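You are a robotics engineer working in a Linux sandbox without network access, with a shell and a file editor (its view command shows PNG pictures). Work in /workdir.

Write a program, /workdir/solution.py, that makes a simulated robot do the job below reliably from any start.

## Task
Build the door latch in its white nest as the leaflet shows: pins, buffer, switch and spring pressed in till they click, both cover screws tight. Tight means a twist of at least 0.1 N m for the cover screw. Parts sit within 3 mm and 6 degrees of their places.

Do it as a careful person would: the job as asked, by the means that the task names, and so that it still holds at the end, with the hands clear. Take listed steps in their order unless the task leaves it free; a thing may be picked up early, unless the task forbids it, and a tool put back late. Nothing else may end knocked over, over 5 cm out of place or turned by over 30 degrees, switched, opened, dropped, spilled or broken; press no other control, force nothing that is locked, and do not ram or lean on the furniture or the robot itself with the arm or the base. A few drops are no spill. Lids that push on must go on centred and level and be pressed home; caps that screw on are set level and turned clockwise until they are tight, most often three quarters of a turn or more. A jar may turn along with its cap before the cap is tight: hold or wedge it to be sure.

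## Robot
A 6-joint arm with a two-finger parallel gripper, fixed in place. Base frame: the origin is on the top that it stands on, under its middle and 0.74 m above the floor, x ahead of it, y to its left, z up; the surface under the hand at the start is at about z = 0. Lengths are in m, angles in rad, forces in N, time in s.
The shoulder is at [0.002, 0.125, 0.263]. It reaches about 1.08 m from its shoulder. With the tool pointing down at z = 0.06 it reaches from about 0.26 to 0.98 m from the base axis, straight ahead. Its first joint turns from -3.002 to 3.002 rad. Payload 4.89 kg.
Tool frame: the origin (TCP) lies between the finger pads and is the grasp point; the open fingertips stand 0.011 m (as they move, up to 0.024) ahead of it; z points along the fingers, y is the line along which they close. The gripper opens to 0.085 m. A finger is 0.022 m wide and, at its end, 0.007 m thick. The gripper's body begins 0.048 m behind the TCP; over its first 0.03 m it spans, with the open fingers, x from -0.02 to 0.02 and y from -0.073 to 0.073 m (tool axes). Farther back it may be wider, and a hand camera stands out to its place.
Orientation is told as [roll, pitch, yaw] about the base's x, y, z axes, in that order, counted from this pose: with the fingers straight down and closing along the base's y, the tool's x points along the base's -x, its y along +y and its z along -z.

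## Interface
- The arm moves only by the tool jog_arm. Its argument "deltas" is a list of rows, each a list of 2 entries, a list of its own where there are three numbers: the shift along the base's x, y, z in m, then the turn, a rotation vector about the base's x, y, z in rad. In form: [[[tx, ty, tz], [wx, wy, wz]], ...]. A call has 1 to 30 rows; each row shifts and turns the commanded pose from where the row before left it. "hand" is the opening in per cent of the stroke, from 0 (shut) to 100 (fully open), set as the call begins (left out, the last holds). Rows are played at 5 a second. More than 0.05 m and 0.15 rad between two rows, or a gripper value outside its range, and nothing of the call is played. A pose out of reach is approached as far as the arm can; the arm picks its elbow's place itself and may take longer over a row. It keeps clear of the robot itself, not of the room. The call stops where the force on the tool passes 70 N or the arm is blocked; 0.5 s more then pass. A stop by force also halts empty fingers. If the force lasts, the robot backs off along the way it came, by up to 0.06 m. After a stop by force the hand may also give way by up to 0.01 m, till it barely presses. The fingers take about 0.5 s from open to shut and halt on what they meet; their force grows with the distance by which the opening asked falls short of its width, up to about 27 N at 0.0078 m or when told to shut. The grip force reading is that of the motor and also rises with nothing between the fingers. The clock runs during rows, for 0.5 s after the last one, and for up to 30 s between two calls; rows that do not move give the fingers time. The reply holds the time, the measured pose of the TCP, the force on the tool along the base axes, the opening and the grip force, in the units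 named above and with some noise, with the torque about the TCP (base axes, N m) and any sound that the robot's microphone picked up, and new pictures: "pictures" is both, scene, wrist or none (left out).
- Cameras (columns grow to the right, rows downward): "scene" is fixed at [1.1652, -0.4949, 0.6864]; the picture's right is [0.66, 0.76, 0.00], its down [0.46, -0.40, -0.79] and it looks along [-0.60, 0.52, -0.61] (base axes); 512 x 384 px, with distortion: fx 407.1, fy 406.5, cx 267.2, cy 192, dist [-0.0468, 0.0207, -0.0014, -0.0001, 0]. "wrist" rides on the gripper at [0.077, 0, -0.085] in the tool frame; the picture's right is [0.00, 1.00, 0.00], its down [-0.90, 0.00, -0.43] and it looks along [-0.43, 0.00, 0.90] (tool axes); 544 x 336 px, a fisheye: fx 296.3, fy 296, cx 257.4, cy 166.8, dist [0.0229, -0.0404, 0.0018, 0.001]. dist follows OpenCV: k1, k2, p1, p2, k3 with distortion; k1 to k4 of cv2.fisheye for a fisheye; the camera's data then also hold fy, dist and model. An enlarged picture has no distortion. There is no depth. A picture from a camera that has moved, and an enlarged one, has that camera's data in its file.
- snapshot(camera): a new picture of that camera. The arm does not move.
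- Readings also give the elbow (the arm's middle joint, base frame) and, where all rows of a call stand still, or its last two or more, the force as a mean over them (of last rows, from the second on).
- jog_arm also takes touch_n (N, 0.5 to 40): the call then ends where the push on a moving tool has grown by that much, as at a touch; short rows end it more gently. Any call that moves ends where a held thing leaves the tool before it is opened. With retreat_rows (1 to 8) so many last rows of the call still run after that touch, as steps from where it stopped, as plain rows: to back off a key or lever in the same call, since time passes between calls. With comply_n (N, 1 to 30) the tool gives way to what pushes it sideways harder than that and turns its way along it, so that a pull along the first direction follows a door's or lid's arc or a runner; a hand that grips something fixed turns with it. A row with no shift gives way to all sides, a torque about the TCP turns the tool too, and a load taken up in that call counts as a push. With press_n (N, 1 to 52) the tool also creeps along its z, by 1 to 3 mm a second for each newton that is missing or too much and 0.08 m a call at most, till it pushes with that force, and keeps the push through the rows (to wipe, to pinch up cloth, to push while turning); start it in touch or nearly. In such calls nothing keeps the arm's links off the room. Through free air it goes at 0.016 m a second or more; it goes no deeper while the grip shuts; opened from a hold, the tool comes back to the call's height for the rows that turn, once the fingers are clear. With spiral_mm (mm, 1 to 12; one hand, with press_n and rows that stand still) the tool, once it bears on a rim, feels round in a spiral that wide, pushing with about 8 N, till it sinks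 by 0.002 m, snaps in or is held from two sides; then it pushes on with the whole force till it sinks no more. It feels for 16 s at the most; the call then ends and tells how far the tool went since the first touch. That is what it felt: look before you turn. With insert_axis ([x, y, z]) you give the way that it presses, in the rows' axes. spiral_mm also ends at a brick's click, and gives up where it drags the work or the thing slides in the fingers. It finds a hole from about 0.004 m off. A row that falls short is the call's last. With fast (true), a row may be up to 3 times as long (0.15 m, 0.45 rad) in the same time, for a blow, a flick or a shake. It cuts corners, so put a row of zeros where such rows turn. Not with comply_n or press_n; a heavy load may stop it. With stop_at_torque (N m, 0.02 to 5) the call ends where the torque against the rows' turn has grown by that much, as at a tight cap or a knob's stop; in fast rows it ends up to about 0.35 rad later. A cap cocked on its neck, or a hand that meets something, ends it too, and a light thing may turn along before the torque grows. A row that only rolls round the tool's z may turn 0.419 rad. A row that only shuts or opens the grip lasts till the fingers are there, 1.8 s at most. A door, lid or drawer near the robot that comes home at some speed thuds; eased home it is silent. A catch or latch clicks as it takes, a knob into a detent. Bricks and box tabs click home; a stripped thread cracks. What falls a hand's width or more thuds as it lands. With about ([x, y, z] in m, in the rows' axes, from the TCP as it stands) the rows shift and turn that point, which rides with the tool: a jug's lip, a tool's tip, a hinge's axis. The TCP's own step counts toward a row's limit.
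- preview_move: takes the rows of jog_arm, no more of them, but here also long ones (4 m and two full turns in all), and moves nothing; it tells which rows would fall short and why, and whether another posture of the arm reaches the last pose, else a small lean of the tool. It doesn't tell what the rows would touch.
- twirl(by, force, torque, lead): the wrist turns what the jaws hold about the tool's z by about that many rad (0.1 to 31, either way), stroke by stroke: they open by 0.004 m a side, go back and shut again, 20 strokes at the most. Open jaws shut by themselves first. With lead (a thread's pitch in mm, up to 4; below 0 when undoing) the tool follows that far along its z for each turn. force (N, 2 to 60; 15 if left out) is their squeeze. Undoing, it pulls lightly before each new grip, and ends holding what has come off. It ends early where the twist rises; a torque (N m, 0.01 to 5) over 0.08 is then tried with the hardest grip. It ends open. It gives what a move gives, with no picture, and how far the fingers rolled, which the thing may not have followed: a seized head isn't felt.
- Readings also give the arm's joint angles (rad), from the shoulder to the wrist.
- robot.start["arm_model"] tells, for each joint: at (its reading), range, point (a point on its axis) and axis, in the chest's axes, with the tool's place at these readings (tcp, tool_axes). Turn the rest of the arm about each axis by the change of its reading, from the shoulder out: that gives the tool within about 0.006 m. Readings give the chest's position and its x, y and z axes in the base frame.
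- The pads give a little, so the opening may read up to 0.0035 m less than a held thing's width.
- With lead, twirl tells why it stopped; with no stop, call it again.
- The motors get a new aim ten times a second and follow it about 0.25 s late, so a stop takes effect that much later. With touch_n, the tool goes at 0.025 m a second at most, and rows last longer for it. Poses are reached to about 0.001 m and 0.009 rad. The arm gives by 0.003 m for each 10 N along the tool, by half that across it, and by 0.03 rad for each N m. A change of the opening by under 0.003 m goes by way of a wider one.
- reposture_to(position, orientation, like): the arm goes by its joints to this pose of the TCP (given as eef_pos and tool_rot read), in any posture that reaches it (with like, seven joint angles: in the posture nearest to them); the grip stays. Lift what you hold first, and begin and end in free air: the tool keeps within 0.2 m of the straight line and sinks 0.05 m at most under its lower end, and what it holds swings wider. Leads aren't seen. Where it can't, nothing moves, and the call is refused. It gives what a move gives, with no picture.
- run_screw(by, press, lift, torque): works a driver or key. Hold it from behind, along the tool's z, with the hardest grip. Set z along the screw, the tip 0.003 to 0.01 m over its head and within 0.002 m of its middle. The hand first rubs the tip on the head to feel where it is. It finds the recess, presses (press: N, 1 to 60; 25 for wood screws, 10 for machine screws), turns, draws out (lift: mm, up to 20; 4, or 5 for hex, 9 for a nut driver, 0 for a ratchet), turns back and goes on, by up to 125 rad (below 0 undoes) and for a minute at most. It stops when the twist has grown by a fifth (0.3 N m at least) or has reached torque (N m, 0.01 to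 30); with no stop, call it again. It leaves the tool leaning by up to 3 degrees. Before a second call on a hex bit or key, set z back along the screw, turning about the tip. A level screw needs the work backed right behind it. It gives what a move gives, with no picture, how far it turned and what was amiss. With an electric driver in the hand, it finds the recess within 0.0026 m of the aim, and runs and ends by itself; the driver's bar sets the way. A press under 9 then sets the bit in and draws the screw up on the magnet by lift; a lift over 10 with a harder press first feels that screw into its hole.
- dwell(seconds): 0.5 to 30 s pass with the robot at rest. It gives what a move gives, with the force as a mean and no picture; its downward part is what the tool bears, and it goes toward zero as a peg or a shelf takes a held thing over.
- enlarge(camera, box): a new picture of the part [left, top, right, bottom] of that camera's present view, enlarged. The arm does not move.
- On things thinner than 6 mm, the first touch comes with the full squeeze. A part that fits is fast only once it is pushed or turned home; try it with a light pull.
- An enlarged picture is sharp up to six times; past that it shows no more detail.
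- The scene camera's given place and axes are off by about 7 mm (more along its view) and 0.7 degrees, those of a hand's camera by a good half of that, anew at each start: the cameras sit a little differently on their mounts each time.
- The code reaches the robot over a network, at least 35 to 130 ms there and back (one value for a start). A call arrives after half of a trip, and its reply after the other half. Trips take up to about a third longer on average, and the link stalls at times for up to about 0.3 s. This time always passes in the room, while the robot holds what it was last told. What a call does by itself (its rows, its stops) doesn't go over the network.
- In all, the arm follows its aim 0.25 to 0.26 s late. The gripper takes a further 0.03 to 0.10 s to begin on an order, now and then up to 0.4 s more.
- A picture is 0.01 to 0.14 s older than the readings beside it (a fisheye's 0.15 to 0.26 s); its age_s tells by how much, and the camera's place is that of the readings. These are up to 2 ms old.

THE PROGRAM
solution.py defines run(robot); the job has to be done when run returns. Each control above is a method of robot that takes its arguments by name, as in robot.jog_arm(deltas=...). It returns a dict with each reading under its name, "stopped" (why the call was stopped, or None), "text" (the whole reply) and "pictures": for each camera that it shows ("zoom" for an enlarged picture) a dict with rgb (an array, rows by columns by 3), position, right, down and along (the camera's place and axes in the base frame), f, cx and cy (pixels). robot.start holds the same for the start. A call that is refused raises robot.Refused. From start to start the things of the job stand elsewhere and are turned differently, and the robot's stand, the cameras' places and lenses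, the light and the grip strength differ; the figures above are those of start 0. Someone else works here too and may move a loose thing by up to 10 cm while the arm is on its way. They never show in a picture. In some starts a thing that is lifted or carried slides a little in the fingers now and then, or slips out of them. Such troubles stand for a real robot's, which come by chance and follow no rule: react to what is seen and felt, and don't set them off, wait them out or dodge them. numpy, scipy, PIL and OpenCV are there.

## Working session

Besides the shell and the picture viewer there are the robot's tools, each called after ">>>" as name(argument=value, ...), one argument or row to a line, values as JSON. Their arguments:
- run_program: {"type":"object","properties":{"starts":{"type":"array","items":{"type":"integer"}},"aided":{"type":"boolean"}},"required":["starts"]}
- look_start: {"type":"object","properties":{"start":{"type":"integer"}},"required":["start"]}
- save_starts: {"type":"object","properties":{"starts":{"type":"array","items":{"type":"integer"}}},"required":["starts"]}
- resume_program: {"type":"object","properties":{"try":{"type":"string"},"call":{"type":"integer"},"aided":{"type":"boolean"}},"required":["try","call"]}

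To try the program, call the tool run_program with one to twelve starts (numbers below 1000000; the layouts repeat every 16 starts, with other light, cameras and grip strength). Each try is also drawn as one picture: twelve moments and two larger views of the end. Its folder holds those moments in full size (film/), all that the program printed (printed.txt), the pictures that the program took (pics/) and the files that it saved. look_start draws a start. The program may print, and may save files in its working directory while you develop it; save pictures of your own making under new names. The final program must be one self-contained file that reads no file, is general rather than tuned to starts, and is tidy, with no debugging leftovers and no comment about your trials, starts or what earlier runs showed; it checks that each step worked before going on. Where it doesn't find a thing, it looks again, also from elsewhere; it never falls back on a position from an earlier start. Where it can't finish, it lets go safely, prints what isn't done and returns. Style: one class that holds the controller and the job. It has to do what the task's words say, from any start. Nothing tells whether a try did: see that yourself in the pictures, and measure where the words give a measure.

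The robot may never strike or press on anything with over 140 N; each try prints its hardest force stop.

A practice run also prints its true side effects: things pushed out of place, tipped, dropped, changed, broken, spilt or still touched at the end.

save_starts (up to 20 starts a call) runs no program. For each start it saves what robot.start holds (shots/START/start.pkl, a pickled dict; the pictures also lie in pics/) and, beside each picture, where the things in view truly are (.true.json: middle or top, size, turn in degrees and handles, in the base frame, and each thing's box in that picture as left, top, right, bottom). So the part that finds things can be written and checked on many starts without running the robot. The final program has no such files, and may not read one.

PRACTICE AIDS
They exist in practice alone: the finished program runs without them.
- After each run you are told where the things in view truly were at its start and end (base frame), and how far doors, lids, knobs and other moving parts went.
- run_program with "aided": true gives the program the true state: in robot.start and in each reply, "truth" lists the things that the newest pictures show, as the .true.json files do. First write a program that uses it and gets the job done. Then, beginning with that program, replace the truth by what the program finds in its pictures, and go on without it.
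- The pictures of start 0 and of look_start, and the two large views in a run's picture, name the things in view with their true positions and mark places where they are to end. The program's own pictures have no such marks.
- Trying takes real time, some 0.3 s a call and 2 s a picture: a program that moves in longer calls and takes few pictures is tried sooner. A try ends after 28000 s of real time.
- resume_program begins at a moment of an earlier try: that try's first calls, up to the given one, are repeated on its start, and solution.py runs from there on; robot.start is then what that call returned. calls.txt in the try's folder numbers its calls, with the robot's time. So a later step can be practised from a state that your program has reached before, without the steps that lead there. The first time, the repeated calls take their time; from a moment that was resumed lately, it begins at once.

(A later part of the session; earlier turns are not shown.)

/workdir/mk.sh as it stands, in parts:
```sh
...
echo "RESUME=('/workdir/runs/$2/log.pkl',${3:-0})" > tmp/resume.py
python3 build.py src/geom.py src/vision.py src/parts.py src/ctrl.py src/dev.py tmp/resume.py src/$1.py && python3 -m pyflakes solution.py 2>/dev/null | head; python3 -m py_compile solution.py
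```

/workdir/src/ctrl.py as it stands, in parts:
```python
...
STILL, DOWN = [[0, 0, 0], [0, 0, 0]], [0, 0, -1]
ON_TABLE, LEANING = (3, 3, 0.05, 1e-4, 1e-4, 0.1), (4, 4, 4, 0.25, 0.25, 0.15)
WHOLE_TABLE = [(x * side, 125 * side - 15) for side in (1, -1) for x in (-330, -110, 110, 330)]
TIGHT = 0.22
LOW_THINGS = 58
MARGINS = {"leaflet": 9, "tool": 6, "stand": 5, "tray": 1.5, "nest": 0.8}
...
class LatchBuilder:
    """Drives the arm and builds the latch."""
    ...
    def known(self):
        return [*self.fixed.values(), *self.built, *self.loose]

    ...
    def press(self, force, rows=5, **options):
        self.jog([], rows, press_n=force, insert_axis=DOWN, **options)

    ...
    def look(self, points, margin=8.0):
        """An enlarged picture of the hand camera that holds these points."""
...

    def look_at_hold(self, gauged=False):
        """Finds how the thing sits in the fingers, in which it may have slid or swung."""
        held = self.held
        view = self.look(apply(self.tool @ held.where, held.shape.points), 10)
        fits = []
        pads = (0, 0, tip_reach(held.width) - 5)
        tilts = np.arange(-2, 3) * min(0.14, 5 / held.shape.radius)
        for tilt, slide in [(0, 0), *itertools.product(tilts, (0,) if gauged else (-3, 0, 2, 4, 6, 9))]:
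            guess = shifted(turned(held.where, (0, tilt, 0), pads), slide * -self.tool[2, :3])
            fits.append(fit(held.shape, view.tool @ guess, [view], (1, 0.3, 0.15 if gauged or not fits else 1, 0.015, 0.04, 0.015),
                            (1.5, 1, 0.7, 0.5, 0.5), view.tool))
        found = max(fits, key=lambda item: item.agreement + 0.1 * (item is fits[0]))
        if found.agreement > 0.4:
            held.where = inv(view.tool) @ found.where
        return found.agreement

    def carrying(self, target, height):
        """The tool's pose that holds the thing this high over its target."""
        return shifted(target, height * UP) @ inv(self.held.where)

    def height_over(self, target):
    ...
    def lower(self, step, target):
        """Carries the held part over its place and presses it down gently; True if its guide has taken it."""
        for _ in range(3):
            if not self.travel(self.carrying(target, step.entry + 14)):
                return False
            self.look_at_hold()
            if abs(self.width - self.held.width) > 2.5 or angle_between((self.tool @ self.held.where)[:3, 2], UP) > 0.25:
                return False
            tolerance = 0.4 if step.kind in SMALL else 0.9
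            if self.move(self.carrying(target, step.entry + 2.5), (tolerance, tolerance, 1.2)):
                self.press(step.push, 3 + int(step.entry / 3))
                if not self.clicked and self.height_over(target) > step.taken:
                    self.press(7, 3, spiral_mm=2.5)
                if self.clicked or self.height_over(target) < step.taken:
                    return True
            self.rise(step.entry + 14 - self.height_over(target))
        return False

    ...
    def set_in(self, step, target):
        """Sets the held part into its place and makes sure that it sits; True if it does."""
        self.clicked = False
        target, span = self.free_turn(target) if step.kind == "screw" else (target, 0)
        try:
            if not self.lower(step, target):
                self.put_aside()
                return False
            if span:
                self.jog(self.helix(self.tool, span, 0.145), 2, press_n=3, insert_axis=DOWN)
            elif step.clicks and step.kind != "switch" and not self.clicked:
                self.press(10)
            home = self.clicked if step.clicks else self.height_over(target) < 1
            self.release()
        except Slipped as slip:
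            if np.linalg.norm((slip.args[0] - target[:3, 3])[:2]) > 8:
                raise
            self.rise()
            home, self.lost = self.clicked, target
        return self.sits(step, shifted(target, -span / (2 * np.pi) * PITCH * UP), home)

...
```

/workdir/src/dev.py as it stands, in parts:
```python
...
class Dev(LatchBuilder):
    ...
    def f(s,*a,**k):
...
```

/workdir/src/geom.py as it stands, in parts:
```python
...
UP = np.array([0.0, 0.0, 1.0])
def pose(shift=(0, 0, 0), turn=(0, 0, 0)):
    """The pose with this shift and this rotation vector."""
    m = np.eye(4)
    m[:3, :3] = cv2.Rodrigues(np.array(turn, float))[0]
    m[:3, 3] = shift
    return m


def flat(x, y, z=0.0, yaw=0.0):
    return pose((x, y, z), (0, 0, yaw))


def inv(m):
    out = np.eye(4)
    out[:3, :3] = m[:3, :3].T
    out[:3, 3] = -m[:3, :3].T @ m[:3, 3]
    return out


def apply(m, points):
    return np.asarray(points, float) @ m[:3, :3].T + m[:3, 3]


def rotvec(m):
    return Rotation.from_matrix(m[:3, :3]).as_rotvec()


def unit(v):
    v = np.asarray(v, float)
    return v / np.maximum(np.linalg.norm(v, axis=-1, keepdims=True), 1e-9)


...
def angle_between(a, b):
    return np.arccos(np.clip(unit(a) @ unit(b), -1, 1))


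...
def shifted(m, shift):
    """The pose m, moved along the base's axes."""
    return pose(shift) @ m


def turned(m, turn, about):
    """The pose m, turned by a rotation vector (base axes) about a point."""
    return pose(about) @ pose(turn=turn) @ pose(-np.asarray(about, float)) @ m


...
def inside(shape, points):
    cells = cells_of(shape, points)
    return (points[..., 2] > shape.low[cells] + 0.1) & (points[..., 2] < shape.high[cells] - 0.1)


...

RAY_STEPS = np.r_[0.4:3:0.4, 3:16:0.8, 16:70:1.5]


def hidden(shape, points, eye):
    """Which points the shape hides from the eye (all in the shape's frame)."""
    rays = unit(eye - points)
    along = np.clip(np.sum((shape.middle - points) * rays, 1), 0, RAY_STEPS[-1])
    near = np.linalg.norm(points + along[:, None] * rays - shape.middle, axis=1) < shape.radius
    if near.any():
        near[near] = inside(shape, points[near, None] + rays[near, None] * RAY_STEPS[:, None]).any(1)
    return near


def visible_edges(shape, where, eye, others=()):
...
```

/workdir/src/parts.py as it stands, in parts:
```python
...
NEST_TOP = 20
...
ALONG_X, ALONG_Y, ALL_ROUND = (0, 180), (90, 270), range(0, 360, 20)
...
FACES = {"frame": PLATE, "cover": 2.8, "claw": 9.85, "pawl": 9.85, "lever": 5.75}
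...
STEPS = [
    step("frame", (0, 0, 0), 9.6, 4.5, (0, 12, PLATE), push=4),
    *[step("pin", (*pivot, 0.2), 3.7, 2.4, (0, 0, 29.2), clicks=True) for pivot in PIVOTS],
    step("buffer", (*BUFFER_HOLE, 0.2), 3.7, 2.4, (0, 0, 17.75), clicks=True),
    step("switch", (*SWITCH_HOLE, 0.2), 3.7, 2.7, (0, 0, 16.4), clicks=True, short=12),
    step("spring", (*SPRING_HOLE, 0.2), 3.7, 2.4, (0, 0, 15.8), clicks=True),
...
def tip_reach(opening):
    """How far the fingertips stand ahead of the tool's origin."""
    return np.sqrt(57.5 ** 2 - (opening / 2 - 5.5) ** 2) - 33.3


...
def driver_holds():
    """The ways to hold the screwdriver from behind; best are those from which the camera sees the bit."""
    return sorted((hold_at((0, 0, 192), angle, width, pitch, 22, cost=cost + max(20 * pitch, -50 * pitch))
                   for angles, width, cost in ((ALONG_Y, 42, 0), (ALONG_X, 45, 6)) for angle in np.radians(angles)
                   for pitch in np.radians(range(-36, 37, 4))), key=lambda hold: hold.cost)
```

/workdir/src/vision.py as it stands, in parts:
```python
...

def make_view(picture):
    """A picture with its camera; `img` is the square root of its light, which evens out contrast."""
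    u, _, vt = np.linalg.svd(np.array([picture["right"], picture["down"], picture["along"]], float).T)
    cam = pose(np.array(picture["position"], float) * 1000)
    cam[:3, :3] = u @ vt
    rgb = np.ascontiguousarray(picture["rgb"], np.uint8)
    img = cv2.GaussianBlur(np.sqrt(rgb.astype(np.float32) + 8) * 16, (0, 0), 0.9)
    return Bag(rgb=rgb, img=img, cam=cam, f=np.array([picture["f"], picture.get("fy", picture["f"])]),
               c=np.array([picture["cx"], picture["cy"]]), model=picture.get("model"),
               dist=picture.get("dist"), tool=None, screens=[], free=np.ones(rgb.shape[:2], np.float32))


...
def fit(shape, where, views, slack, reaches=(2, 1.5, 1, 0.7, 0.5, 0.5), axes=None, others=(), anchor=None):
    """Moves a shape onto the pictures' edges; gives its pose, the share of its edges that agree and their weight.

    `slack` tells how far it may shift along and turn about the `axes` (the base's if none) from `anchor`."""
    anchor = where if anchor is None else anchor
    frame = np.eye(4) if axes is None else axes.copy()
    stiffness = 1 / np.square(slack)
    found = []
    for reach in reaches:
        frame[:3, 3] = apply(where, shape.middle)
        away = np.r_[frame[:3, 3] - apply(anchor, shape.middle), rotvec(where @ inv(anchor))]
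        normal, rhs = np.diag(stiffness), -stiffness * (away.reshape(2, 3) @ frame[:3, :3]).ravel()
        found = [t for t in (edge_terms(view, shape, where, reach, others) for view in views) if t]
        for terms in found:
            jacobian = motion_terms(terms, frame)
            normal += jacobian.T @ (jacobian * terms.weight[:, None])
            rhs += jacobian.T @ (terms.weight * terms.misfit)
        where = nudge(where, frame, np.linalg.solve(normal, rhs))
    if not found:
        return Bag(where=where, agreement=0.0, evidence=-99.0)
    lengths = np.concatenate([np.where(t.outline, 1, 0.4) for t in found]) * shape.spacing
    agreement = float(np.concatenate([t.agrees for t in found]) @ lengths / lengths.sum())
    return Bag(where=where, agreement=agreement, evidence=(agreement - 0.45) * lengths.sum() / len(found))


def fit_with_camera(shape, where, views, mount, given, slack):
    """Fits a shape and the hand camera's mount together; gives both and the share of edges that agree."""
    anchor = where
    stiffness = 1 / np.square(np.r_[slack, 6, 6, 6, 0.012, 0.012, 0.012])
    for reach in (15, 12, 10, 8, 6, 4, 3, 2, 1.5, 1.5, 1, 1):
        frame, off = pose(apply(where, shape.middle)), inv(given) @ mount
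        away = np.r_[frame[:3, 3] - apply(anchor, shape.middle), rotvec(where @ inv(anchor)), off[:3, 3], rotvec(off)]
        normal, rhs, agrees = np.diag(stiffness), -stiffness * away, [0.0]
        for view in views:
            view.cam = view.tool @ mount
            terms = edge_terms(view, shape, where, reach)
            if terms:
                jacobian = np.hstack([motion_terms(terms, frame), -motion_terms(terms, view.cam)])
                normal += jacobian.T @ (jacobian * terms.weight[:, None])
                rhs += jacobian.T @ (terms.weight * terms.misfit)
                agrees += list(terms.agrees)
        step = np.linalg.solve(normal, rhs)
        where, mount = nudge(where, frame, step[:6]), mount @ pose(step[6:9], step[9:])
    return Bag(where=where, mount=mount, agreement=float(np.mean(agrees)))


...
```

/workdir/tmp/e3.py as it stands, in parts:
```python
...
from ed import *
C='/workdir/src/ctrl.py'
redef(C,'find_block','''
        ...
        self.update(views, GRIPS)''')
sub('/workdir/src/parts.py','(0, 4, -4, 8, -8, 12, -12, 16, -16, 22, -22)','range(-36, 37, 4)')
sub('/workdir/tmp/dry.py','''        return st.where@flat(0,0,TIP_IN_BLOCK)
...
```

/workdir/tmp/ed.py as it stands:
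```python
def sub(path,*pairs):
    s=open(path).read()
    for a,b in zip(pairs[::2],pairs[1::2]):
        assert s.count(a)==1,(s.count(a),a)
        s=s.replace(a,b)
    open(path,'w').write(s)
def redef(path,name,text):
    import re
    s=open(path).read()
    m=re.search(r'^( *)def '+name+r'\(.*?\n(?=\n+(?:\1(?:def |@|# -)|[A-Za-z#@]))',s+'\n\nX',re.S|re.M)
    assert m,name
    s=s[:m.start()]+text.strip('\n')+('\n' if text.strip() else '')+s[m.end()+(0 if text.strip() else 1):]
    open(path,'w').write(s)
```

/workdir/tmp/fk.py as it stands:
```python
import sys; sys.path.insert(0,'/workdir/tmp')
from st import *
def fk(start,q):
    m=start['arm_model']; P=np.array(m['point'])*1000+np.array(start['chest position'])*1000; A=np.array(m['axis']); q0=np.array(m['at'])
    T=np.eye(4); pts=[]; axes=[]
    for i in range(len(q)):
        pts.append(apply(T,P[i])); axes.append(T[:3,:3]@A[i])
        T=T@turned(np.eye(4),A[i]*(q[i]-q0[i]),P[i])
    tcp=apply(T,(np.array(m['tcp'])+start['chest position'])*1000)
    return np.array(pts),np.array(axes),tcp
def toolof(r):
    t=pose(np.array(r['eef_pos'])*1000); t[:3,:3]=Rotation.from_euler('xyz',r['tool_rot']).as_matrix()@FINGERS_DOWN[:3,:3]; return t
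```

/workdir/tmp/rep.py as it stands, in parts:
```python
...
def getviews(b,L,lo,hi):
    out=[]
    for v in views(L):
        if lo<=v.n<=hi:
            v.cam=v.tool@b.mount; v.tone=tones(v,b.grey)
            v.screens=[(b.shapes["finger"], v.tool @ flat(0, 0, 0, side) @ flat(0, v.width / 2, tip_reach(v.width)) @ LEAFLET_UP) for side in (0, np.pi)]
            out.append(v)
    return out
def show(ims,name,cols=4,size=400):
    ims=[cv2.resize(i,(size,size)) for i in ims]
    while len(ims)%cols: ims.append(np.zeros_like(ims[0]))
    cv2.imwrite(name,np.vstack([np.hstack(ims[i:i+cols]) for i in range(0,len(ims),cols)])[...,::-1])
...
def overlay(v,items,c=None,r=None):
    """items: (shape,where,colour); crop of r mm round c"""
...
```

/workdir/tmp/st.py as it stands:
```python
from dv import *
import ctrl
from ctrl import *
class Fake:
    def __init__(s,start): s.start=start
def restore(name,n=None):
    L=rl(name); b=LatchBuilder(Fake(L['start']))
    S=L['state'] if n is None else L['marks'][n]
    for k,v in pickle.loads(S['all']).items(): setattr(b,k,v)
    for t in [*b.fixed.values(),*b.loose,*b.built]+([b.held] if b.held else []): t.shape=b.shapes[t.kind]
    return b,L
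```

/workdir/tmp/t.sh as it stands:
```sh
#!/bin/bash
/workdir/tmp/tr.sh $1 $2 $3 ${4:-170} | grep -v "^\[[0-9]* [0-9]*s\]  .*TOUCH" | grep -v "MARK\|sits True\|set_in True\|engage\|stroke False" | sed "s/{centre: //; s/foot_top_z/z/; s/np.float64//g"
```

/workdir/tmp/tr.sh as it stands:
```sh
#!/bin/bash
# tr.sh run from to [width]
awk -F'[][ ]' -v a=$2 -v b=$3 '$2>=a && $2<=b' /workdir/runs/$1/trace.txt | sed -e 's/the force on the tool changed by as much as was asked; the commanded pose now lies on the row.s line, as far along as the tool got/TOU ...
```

```bash
cd /workdir; export OMP_NUM_THREADS=1 OPENBLAS_NUM_THREADS=1; cat > tmp/e1.py <<'E'
import sys; sys.path.insert(0,'tmp')
from ed import *
sub('src/geom.py','RAY_STEPS = np.r_[0.4:3:0.4, 3:16:0.8, 16:70:1.5]','RAY_STEPS = np.r_[0.4:3:0.4, 3:16:0.8, 16:70:1.5, 70:140:3]')
redef('src/geom.py','hidden','''
def hidden(shape, points, eye):
    """Which points the shape hides from the eye (all in the shape's frame)."""
    rays, steps = unit(eye - points), RAY_STEPS[RAY_STEPS < 70 + shape.radius]
    along = np.clip(np.sum((shape.middle - points) * rays, 1), 0, steps[-1])
    near = np.linalg.norm(points + along[:, None] * rays - shape.middle, axis=1) < shape.radius
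    if near.any():
        near[near] = inside(shape, points[near, None] + rays[near, None] * steps[:, None]).any(1)
    return near
''')
sub('src/geom.py','RAY_STEPS[RAY_STEPS < 70 + shape.radius]','RAY_STEPS[RAY_STEPS < max(70, 1.3 * shape.radius)]')
sub('src/vision.py','''    if not found:
        return Bag(where=where, agreement=0.0, evidence=-99.0)
    lengths = np.concatenate([np.where(t.outline, 1, 0.4) for t in found]) * shape.spacing
''','''    lengths = np.concatenate([[], *(np.where(t.outline, 1, 0.4) for t in found)]) * shape.spacing
    if lengths.sum() < 0.4 * shape.radius:
        return Bag(where=where, agreement=0.0, evidence=-99.0)
''')
sub('src/parts.py','cost=cost + max(20 * pitch, -50 * pitch))','cost=cost + max(-20 * pitch, 50 * pitch))','(ALONG_X, 45, 6)','(ALONG_X, 42.5, 20)')
redef('src/ctrl.py','look_at_hold','''
    def look_at_hold(self, gauged=False):
        """Finds how the thing sits in the fingers, in which it may have slid or swung; `gauged` if its depth is known."""
        held = self.held
        view = self.look(apply(self.tool @ held.where, held.shape.points), 10)
        pads, tilts = (0, 0, tip_reach(held.width) - 5), np.array((0, -1, 1, -2, 2)) * min(0.14, 5 / held.shape.radius)
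        best = Bag(score=-1)
        for sideways, tilt, deeper in itertools.product((0, 3.5, -3.5, 7, -7), tilts, (0,) if gauged else (0, 3, -3, 6, 9)):
            moved = bool(sideways or tilt or deeper)
            guess = shifted(turned(held.where, (0, tilt, 0), pads), (sideways, 0, deeper))
            found = fit(held.shape, view.tool @ guess, [view], (1, 0.3, 1 if moved and not gauged else 0.15, 0.015, 0.04, 0.015),
                        (2,) * moved + (1.5, 1, 0.7, 0.5, 0.5), view.tool)
            found.score = found.agreement - 0.1 * moved - 0.05 * bool(sideways)
            best = max(best, found, key=lambda item: item.score)
            if best.score > 0.8:
                break
        if best.agreement > 0.4:
            held.where = inv(view.tool) @ best.where
        return best.agreement
''')
sub('src/ctrl.py','''            if abs(self.width - self.held.width) > 2.5 or angle_between((self.tool @ self.held.where)[:3, 2], UP) > 0.25:
                return False
''','''            lean = angle_between((self.tool @ self.held.where)[:3, 2], UP)
            if lean > 0.25 or not -1.25 < self.width - self.held.width < 2.5:
                return False
''',
'''                self.press(10)
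''','''                self.press(10)
                if not self.clicked:
                    self.press(10, 3, spiral_mm=2.5)
''',
'(slip.args[0] - target[:3, 3])[:2]) > 8','(slip.args[0] - target[:3, 3])[:2]) > 25')
E
python3 tmp/e1.py
cat > tmp/w4.py <<'E'
import sys; sys.path.insert(0,'tmp')
from rep import *
import glob,os,time
names={'lever':'release lever','driver':'screwdriver'}
for d in sorted(glob.glob('runs/03[4568]_*'))[int(sys.argv[1])::2]:
    run=os.path.basename(d)
    try: b,L=restore(run,None)
    except Exception as e: print(run,e); continue
    V=getviews(b,L,0,9999)
    out=[]
    for v,raw in zip(V,L['views']):
        if not raw['held']: continue
        kind,w=raw['held']
        b.held=Bag(kind=kind,shape=b.shapes[kind],where=w.copy(),width=raw['width']); b.tool=v.tool; b.look=lambda *a,**k:v
        t0=time.time(); a=LatchBuilder.look_at_hold(b)
        c=apply(v.tool@b.held.where,b.held.shape.middle); c0=apply(v.tool@w,b.held.shape.middle)
        T=[np.array(t['centre'])*1000 for t in raw['truth'] or [] if kind in t['name']]
        if not T: continue
        t=min(T,key=lambda t:np.linalg.norm(t-c0))
        if kind=='driver':
            if a<0.6 or np.linalg.norm(c-c0)>2: out.append(f"{v.n}drv {a:.2f} mv{np.round((inv(v.tool)[:3,:3]@(c-c0)),0)}")
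        elif np.linalg.norm(c-t)>1.8 or a<0.6 or np.linalg.norm(c-c0)>2: out.append(f"{v.n}{kind} {a:.2f} e{np.linalg.norm(c-t):.1f}/{np.linalg.norm(c0-t):.1f}")
    print(run,'; '.join(out),flush=True)
E
(python3 tmp/w4.py 0 > tmp/o0.txt 2>&1 & python3 tmp/w4.py 1 > tmp/o1.txt 2>&1; wait); cat tmp/o0.txt tmp/o1.txt | cut -c1-600
```

```text
034_start0 41frame 0.68 e1.5/1.2; 126switch 0.93 e2.2/2.0
034_start3 38frame 0.59 e2.2/6.4; 63frame 0.66 e1.1/5.1
035_start1 132switch 0.93 e2.2/1.9
035_start5 123switch 0.95 e3.8/2.0
036_start20 130switch 0.91 e2.0/1.5
036_start24 58frame 0.17 e8.5/8.5
036_start27 
036_start30 129switch 0.92 e3.1/2.9; 190claw 0.85 e1.5/2.4; 383drv 0.86 mv[1. 0. 4.]; 428drv 0.88 mv[0. 0. 5.]; 512drv 0.90 mv[-1.  0.  2.]; 514drv 0.90 mv[-1.  0.  2.]; 516drv 0.90 mv[-1.  0.  2.]; 518drv 0.90 mv[-1.  0.  2.]; 527drv 0.94 mv[-2.  0.  3.]; 529drv 0.85 mv[-2.  0.  3.]; 535drv 0.91 mv[-1. -0.  3.]; 537drv 0.90 mv[-1.  0.  2.]; 542drv 0.94 mv[-2.  0.  3.]; 544drv 0.90 mv[-1.  0.  2.]; 546drv 0.90 mv[-1.  0.  3.]; 548drv 0.91 mv[-1. -0.  2.]; 550drv 0.91 mv[-7. -0.  5.]; 552drv 0.91 mv[-7. -0.  6.]; 554drv 0.90 mv[-7. -0.  6.]; 556drv 0.95 mv[-7. -0.  7.]
038_start34 131switch 0.84 e2.1/2.0; 218lever 0.93 e0.6/6.5
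038_start40 86pin 0.86 e7.2/0.8; 130switch 0.93 e2.5/2.6; 152spring 0.95 e2.0/1.9; 327drv 0.00 mv[0. 0. 0.]; 331drv 0.00 mv[0. 0. 0.]; 336drv 0.00 mv[0. 0. 0.]; 354drv 0.00 mv[0. 0. 0.]; 362drv 0.00 mv[0. 0. 0.]; 366drv 0.00 mv[0. 0. 0.]; 405drv 0.00 mv[0. 0. 0.]; 409drv 0.00 mv[0. 0. 0.]; 419drv 0.00 mv[0. 0. 0.]; 423drv 0.00 mv[0. 0. 0.]; 475drv 0.00 mv[0. 0. 0.]; 482drv 0.00 mv[0. 0. 0.]; 486drv 0.00 mv[0. 0. 0.]; 536drv 0.00 mv[0. 0. 0.]; 543drv 0.00 mv[0. 0. 0.]; 545drv 0.00 mv[0. 0. 0.]; 547drv 0.00 mv[0. 0. 0.]; 556drv 0.00 mv[0. 0. 0.]; 558drv 0.00 mv[0. 0. 0.]; 560drv 0.00 mv[0. 0. 0.
034_start12 40frame 0.67 e2.2/0.6; 145switch 0.92 e2.2/2.1; 341screw 0.91 e11.9/9.9; 409screw 0.85 e2.6/0.6; 554drv 0.76 mv[2. 1. 0.]
034_start6 137switch 0.92 e2.1/2.0
035_start10 174switch 0.89 e2.0/2.0; 427drv 0.86 mv[0. 0. 5.]; 478drv 0.84 mv[-0.  0.  3.]; 545drv 0.86 mv[-1.  0.  6.]bash:  5143 Killed                     python3 tmp/w4.py 1 > tmp/o1.txt 2>&1
```

```bash
cd /workdir; export OMP_NUM_THREADS=1 OPENBLAS_NUM_THREADS=1; sed -n '/^def views/,/^def /p' tmp/fk.py | head -20; cat > tmp/w5.py <<'E'
import sys; sys.path.insert(0,'tmp')
from rep import *
ims=[]
for run,n in [('038_start40',86),('034_start12',40),('034_start12',409),('034_start12',341),('035_start5',123),('036_start30',550)]:
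    b,L=restore(run,None)
    raw=[x for x in L['views'] if x['n']==n][0]; L['views']=[raw]
    v=getviews(b,L,n,n)[0]
    kind,w=raw['held']
    b.held=Bag(kind=kind,shape=b.shapes[kind],where=w.copy(),width=raw['width']); b.tool=v.tool; b.look=lambda *a,**k:v
    f0=fit(b.held.shape, v.tool @ w, [v], (1, 0.3, 0.15, 0.015, 0.04, 0.015),(1.5, 1, 0.7, 0.5, 0.5), v.tool)
    a=LatchBuilder.look_at_hold(b)
    print(run,n,kind,round(f0.agreement,2),round(a,2),(b.held.where-w)[:3,3].round(1),np.degrees(rotvec(b.held.where@inv(w))).round(1))
    ims.append(overlay(v,[(b.held.shape,f0.where,(255,0,0)),(b.held.shape,v.tool@b.held.where,(0,255,0))]))
show(ims,'tmp/a.png',3,560)
E
python3 tmp/w5.py
```

```text
038_start40 86 pin 0.7 0.86 [-2.8  0.2  5.6] [-0.1  3.7  0.1]
034_start12 40 frame 0.47 0.67 [-0.7  0.2  2.1] [-0.1 -0.3  0.1]
034_start12 409 screw 0.57 0.85 [-2.   0.7  2.2] [-1.3 -4.8  0.4]
034_start12 341 screw 0.36 0.91 [-5.9  0.2 -0.3] [ 0.7  6.5 -0. ]
035_start5 123 switch 0.79 0.95 [-1.6  0.2  1.6] [ 0.6 -3.4  0.6]
036_start30 550 driver 0.23 0.91 [-20.2  -0.3   6.9] [ 0.1 -7.  -0.1]
```

View /workdir/tmp/a.png

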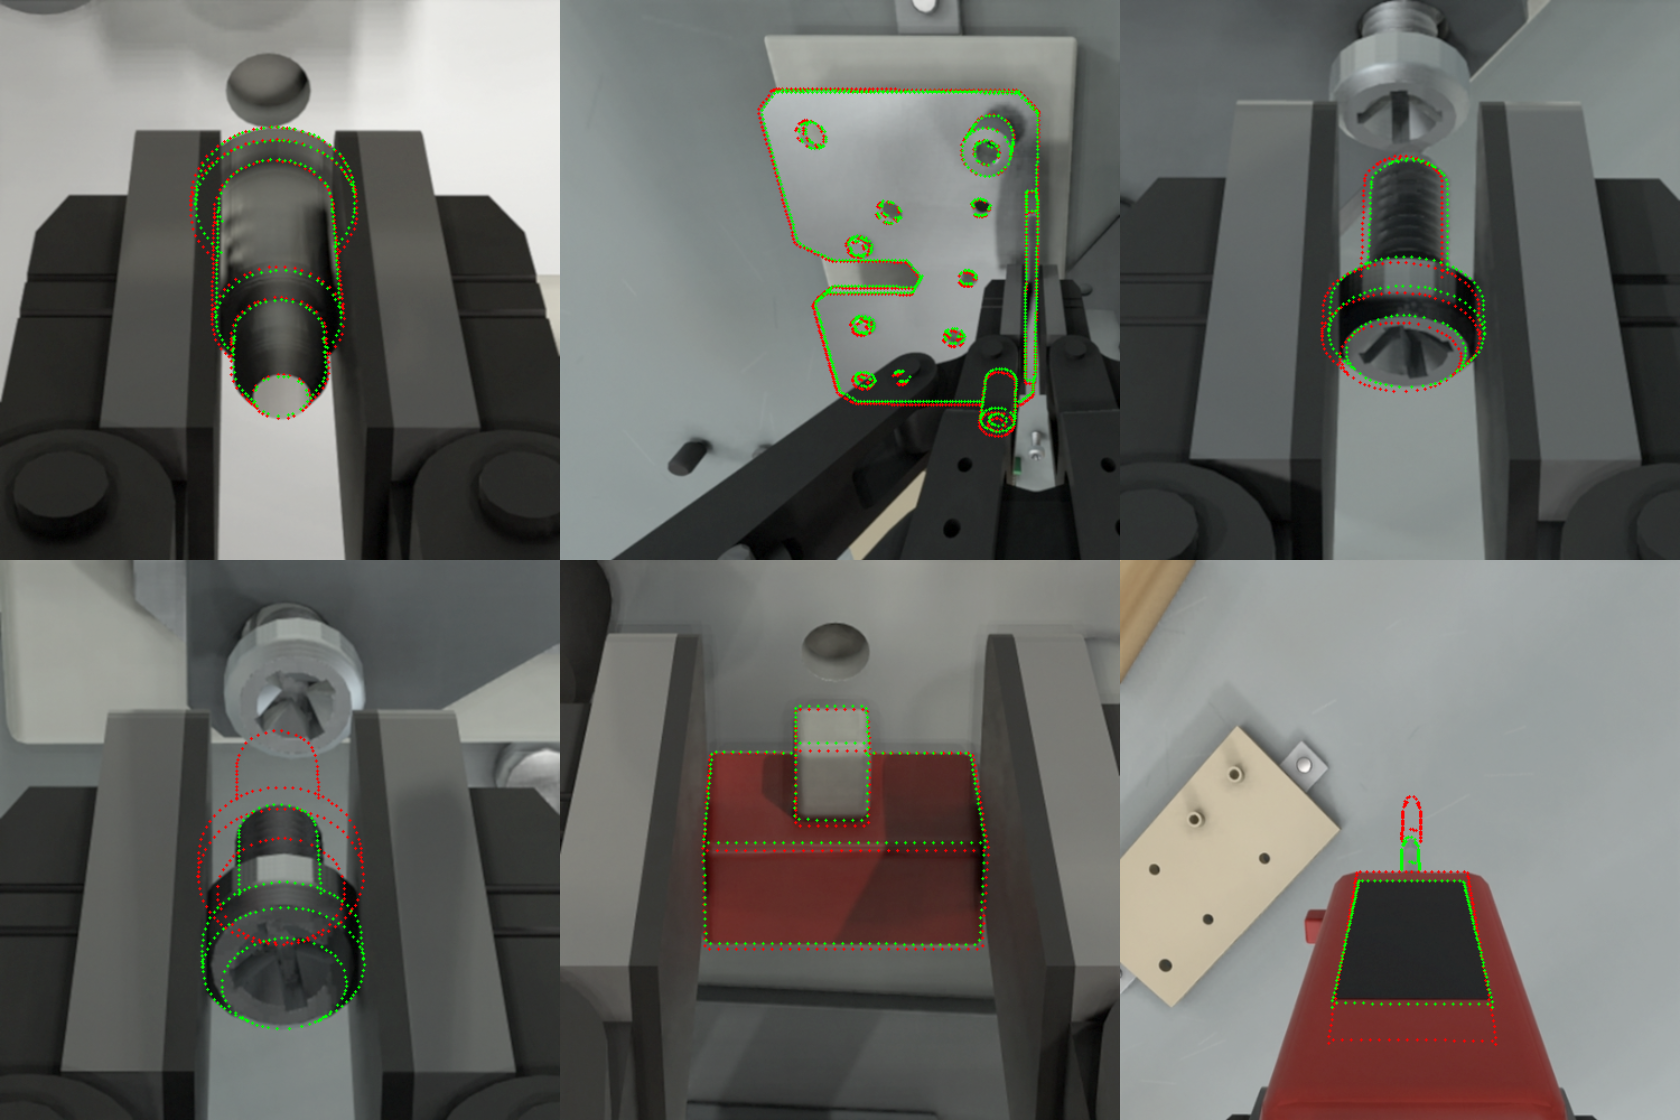

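```bash
cd /workdir; export OMP_NUM_THREADS=1 OPENBLAS_NUM_THREADS=1; cat > tmp/e1.py <<'E'
import sys; sys.path.insert(0,'tmp')
from ed import *
redef('src/ctrl.py','look_at_hold','''
    def look_at_hold(self, gauged=False):
        """Finds how the thing sits in the fingers, in which it may have swung or, unless just `gauged`, slid.

        One picture tells little about depth, so each trial lets it slide one way only, and is doubted by some amount."""
        held = self.held
        view = self.look(apply(self.tool @ held.where, held.shape.points), 10)
        pads, swings = (0, 0, tip_reach(held.width) - 5), np.array((0, -1, 1, -2, 2)) * min(0.14, 5 / held.shape.radius)
        down = np.arctan2(-self.tool[2, 0], -self.tool[2, 2])
        slides = [(0.1, np.pi / 2, 0)]
        if not gauged:
            slides += [(0.1, down, length) for length in (3, -3, 6, 9)]
            slides += [(0.25, down + np.pi / 2, length) for length in (3, -3, 6, -6, 9, -9)]
        best = Bag(score=-1)
        for (doubt, way, length), swing in [((0, np.pi / 2, 0), 0), *itertools.product(slides, swings)]:
            if best.score > 0.92 - doubt:
                break
            axes = pose(turn=(0, way, 0))
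            guess = shifted(turned(held.where, (0, swing, 0), pads), length * axes[:3, 2])
            found = fit(held.shape, view.tool @ guess, [view], (0.17, 0.5, 1.5, 0.015, 0.04, 0.015),
                        (2,) * bool(doubt) + (1.5, 1, 0.7, 0.5, 0.5), view.tool @ axes)
            found.score = found.agreement - doubt
            best = max(best, found, key=lambda item: item.score)
        if best.agreement > 0.4:
            held.where = inv(view.tool) @ best.where
        return best.agreement
''')
E
python3 tmp/e1.py
cat > tmp/w4.py <<'E'
import sys; sys.path.insert(0,'tmp')
from rep import *
import glob,os,time
run=sys.argv[1]
b,L=restore(run,None)
L['views']=[x for x in L['views'] if x['held']]
V=getviews(b,L,0,9999)
out=[]
for v,raw in zip(V,L['views']):
    kind,w=raw['held']
    b.held=Bag(kind=kind,shape=b.shapes[kind],where=w.copy(),width=raw['width']); b.tool=v.tool; b.look=lambda *a,**k:v
    t0=time.time(); a=LatchBuilder.look_at_hold(b)
    c=apply(v.tool@b.held.where,b.held.shape.middle); c0=apply(v.tool@w,b.held.shape.middle)
    T=[np.array(t['centre'])*1000 for t in raw['truth'] or [] if kind in t['name']]
    if not T: continue
    t=min(T,key=lambda t:np.linalg.norm(t-c0))
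    if kind=='switch': t=t+(v.tool@w)[:3,:3]@np.array((0,0,0))
    if kind=='driver':
        if 0<a<0.6 or np.linalg.norm(c-c0)>2: out.append(f"{v.n}drv {a:.2f} mv{np.round((inv(v.tool)[:3,:3]@(c-c0)),0)}")
    elif np.linalg.norm(c-t)>1.5+(kind=='switch') or a<0.65 or np.linalg.norm(c-c0)>2: out.append(f"{v.n}{kind} {a:.2f} e{np.linalg.norm(c-t):.1f}/{np.linalg.norm(c0-t):.1f}")
print(run,'; '.join(out[:14]),flush=True)
E
ls -d runs/03[4568]_* | xargs -n1 basename | xargs -P2 -n1 python3 tmp/w4.py 2>&1 | cut -c1-420
```

```text
034_start0 81pin 0.65 e0.6/0.7
034_start12 341screw 0.80 e11.5/9.9; 554drv 0.78 mv[2. 0. 0.]
034_start6 74pin 0.65 e1.3/1.0
034_start3 38frame 0.63 e1.1/6.4; 63frame 0.67 e0.3/5.1
035_start10 427drv 0.85 mv[0. 0. 5.]; 478drv 0.84 mv[-0.  0.  3.]; 545drv 0.85 mv[-0.  0.  4.]
035_start1 259pawl 0.95 e1.5/1.2
035_start5 123switch 0.94 e3.3/2.0
035_start9 38frame 0.60 e0.5/0.4
036_start20 
036_start24 58frame 0.17 e8.5/8.5
036_start23 111frame 0.18 e10.8/10.8; 118frame 0.19 e11.0/11.0; 124frame 0.16 e10.4/10.4; 291buffer 0.91 e2.2/2.5; 369spring 0.93 e1.6/1.7
036_start27 
036_start25 85pin 0.65 e1.9/2.5; 129switch 0.92 e2.9/2.8
036_start29 
036_start31 401drv 0.81 mv[-3.  0.  2.]; 465drv 0.92 mv[-3. -0. -2.]
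036_start30 129switch 0.93 e3.1/2.9; 383drv 0.85 mv[1. 0. 4.]; 428drv 0.83 mv[1. 0. 3.]; 539drv 0.95 mv[-2. -0.  4.]; 550drv 0.95 mv[-7. -0.  6.]; 552drv 0.95 mv[-7. -0.  7.]; 554drv 0.95 mv[-7. -0.  6.]; 556drv 0.76 mv[-6. -0.  4.]
038_start39 42frame 0.74 e1.5/1.0; 154spring 0.93 e1.7/1.8; 322drv 0.90 mv[ 1. -0.  5.]
038_start34 218lever 0.94 e1.2/6.5
038_start43 246spring 0.90 e1.7/1.6; 390screw 0.68 e4.3/1.3
038_start40 152spring 0.95 e2.0/1.9
```

```bash
cd /workdir; export OMP_NUM_THREADS=1 OPENBLAS_NUM_THREADS=1; sed -i "s/^for run,n in .*/for run,n in eval(sys.argv[1]):/" tmp/w5.py; python3 tmp/w5.py "[('036_start24',58),('036_start23',111),('036_start31',401)]"; tmp/t.sh 036_start23 95 140 170; tmp/t.sh 036_start24 45 64 170
```

```text
036_start24 58 frame 0.17 0.17 [0. 0. 0.] [0. 0. 0.]
036_start23 111 frame 0.18 0.18 [0. 0. 0.] [0. 0. 0.]
036_start31 401 driver 0.52 0.81 [-4.2  0.2  2.2] [-0.1 -0.5  0.1]
[95 232s] travel failed 409.41 70.10 50.47 /-1.5 -149.8 -0.1;
[95 232s] travel failed 426.78 54.92 50.47 /-40.4 -145.0 -10.6;
[95 232s] travel failed 386.78 74.57 50.47 /37.5 -145.7 10.4;
[99 243s] set_down None 
[99 243s] put_aside None 
[99 243s] set_in False 
[101 247s] find frame 341.48 14.73 1.04 /-0.2 -0.2 58.4; 0.87 cpu2
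[101 247s] plan frame 1 (13.2, 54.57 24.94 35.19 /76.1 163.1 0.0;, 22) cpu2
[108 261s] close_on True 12.9 13 0.07 0.25 0.15 /0.2 -0.1 0.0; 
[109 262s] pick True 12.9 
[111 266s] look_at_hold 0.00 0.00 0.00 /0.0 0.0 0.0; 0.18 
[115 278s]  {press_n: 7, spiral_mm: 2.5} | went: [-0.0009, 0.0005, -0.0042] / row 3: SANK F [0.1, 0.5, 0.6] w 0.0133
[118 281s] look_at_hold 0.00 0.00 0.00 /0.0 0.0 0.0; 0.19 
[121 290s]  {press_n: 7, spiral_mm: 2.5} | went: [0.0011, 0.0006, -0.0052] / row 3: SANK F [-0.3, 0.1, 0.2] w 0.013
[124 293s] look_at_hold 0.00 0.00 0.00 /0.0 0.0 0.0; 0.16 
[128 316s]  {press_n: 7, spiral_mm: 2.5} | went: [-0.0015, -0.0008, -0.0078] F [2.1, 1.5, 3.0] w 0.0135
[128 316s] lower True -1.66 -1.81 2.35 /-0.9 0.5 0.6; [2.1 1.5 3. ] False cpu4
[135 330s] inspect False [0.604, 0.109, 0.039], yaw: 11.0, tilt: 8, z: [0.02, 0.059]} cpu4
[135 330s] sits False cpu4
[135 330s] set_in False cpu8
[47 136s] find frame 349.21 -619.04 0.56 /-0.2 0.3 105.6; 0.8 cpu3
[47 136s] plan frame 1 (16.2, 52.00 17.48 33.57 /-122.0 -122.0 -10.7;, 22) cpu8
[55 159s] close_on True 12.8 13 -0.90 0.16 -0.01 /-0.2 -0.1 0.3; 
[56 161s] pick True 12.8 
[58 163s] look_at_hold 0.00 0.00 -0.00 /0.0 0.0 0.0; 0.16 
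[62 188s]  {press_n: 7, spiral_mm: 2.5} | went: [0.0018, -0.0035, -0.0043] F [2.4, -0.9, 2.3] w 0.0126
[62 188s] lower True -4.46 2.42 -1.77 /2.0 0.1 -3.4; [ 2.4 -0.9  2.3] False 
```

View /workdir/tmp/a.png

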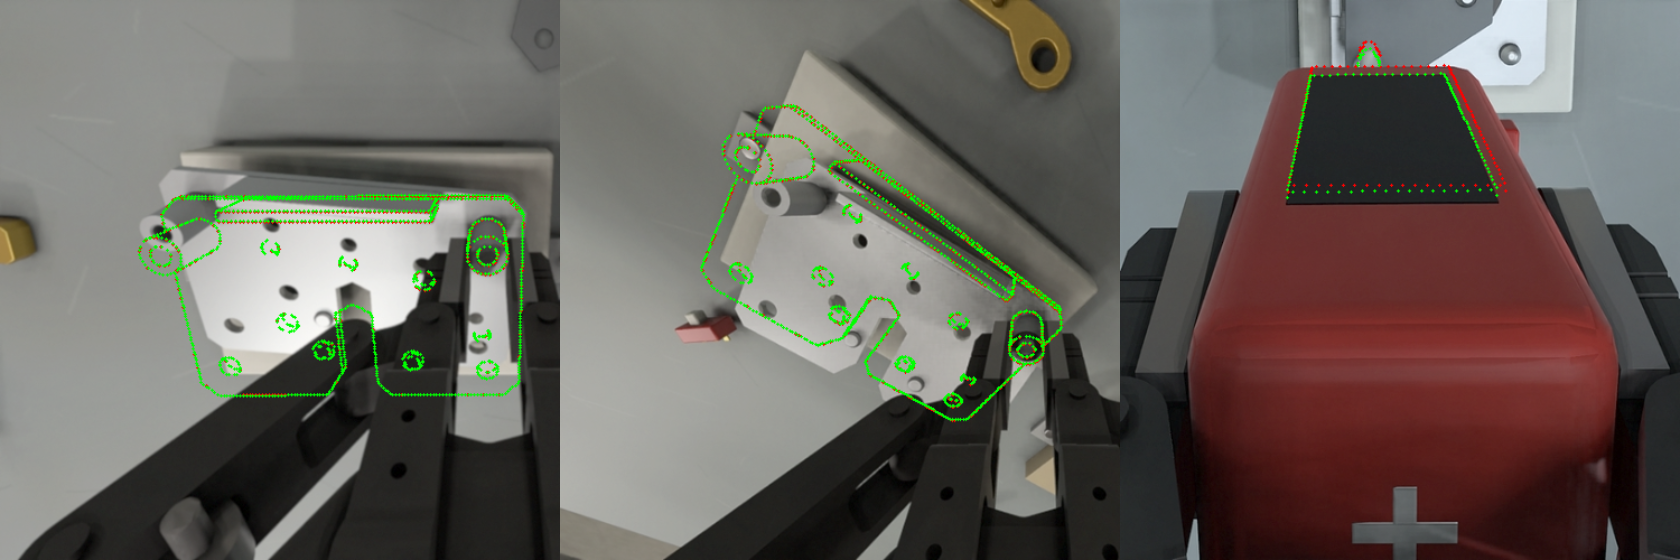

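```bash
cd /workdir; export OMP_NUM_THREADS=1 OPENBLAS_NUM_THREADS=1; cat > tmp/e1.py <<'E'
import sys; sys.path.insert(0,'tmp')
from ed import *
sub('src/vision.py','''def fit_with_camera(''','''def shaken(shape, where, views, pivots, others=()):
    """The best fit that comes of turning a shape about these of its points, by less and less, and fitting it again."""
    dice, best = np.random.default_rng(0), Bag(where=where, evidence=-np.inf)
    for spread in np.linspace(0.2, 0.04, 7):
        poses = [turned(best.where, dice.normal(0, spread, 3), apply(best.where, pivot)) for pivot in dice.choice(pivots, 10)]
        reaches = (shape.radius / 8, shape.radius / 12, 3, 2.5, 2, 1.5, 1, 0.7, 0.5)
        best = max([best] + [fit(shape, start, views, LEANING, reaches, others=others) for start in [best.where] + poses],
                   key=lambda item: item.evidence)
    return best


def fit_with_camera(''',
'''def make_view(picture):''','''ON_TABLE, LEANING = (3, 3, 0.05, 1e-4, 1e-4, 0.1), (4, 4, 4, 0.25, 0.25, 0.15)


def make_view(picture):''')
sub('src/ctrl.py','ON_TABLE, LEANING = (3, 3, 0.05, 1e-4, 1e-4, 0.1), (4, 4, 4, 0.25, 0.25, 0.15)\n','')
sub('src/ctrl.py','''        if best.agreement > 0.4:
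            held.where = inv(view.tool) @ best.where
''','''        if best.agreement < 0.55 and held.kind in FACES:
            drooping = shaken(held.shape, view.tool @ held.where, [view], [apply(inv(held.where), pads)])
            best = max(best, drooping, key=lambda item: item.agreement)
        if best.agreement > 0.4:
            held.where = inv(view.tool) @ best.where
''')
E
python3 tmp/e1.py; sed -i 's/^ON_TABLE, LEANING = .*/&/' src/vision.py; time python3 tmp/w5.py "[('036_start24',58),('036_start23',111),('036_start23',124)]"
cat > tmp/w3.py <<'E'
import sys; sys.path.insert(0,'tmp')
from rep import *
import time
b,L=restore('038_start34',None)
sh=b.shapes['lever']
seat=b.fixed["nest"].where @ flat(0, 0, NEST_TOP) @ STEPS[8].seat
others=[(t.shape,t.where) for t in b.built]
for lo,hi in ((224,228),(230,232),(239,241),(263,265),(283,285),(297,299)):
  V=getviews(b,L,lo,hi)
  for w in (seat,pose((528.58,232.21,23.9),np.radians((0,0,7.1))),pose((529.05,232.42,27.84),np.radians((0.1,9.6,8.0)))):
    t0=time.time(); f=shaken(sh,w,V,sh.hull,others)
    print(lo,len(V),round(f.agreement,2),round(f.evidence), apply(f.where,sh.middle).round(1), np.degrees(angle_between(f.where[:3,2],UP)).round(1),round(time.time()-t0))
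E
python3 tmp/w3.py
```

```text
036_start24 58 frame 0.17 0.77 [ 6.5 -1.5  7.2] [-1.7 10.6  4.5]
036_start23 111 frame 0.18 0.78 [-11.8  -0.6   3.8] [ -1.2 -10.2  -8.1]
036_start23 124 frame 0.16 0.8 [-10.2  -0.8   3.7] [-0.9 -6.1 -7.4]
224 3 0.33 -32 [546.5 221.4  43.9] 22.8 12
224 3 0.93 178 [552.3 223.2  41. ] 21.5 13
224 3 0.93 177 [552.3 223.2  41. ] 21.5 12
230 2 0.84 150 [552.1 223.2  40.3] 21.1 8
230 2 0.84 151 [552.1 223.2  40.4] 21.0 8
230 2 0.84 151 [552.1 223.2  40.4] 21.0 8
239 2 0.25 -41 [550.1 224.9  36.5] 37.0 7
239 2 0.91 171 [552.4 223.2  41.5] 21.7 7
239 2 0.91 171 [552.4 223.2  41.5] 21.7 8
263 2 0.85 146 [552.2 223.2  41.1] 21.1 7
263 2 0.85 147 [552.2 223.2  41.1] 21.1 8
263 2 0.85 148 [552.2 223.2  41.1] 21.1 8
283 2 0.23 -37 [552.5 219.8  32.6] 55.9 7
283 2 0.91 168 [552.4 223.1  40.9] 21.7 9
283 2 0.91 168 [552.4 223.1  40.9] 21.7 8
297 2 0.86 159 [552.3 223.4  40.8] 21.8 7
297 2 0.86 157 [552.3 223.3  40.8] 21.8 7
297 2 0.86 157 [552.3 223.3  40.8] 21.8 7
real	0m30.884s
user	0m30.736s
sys	0m0.136s
```

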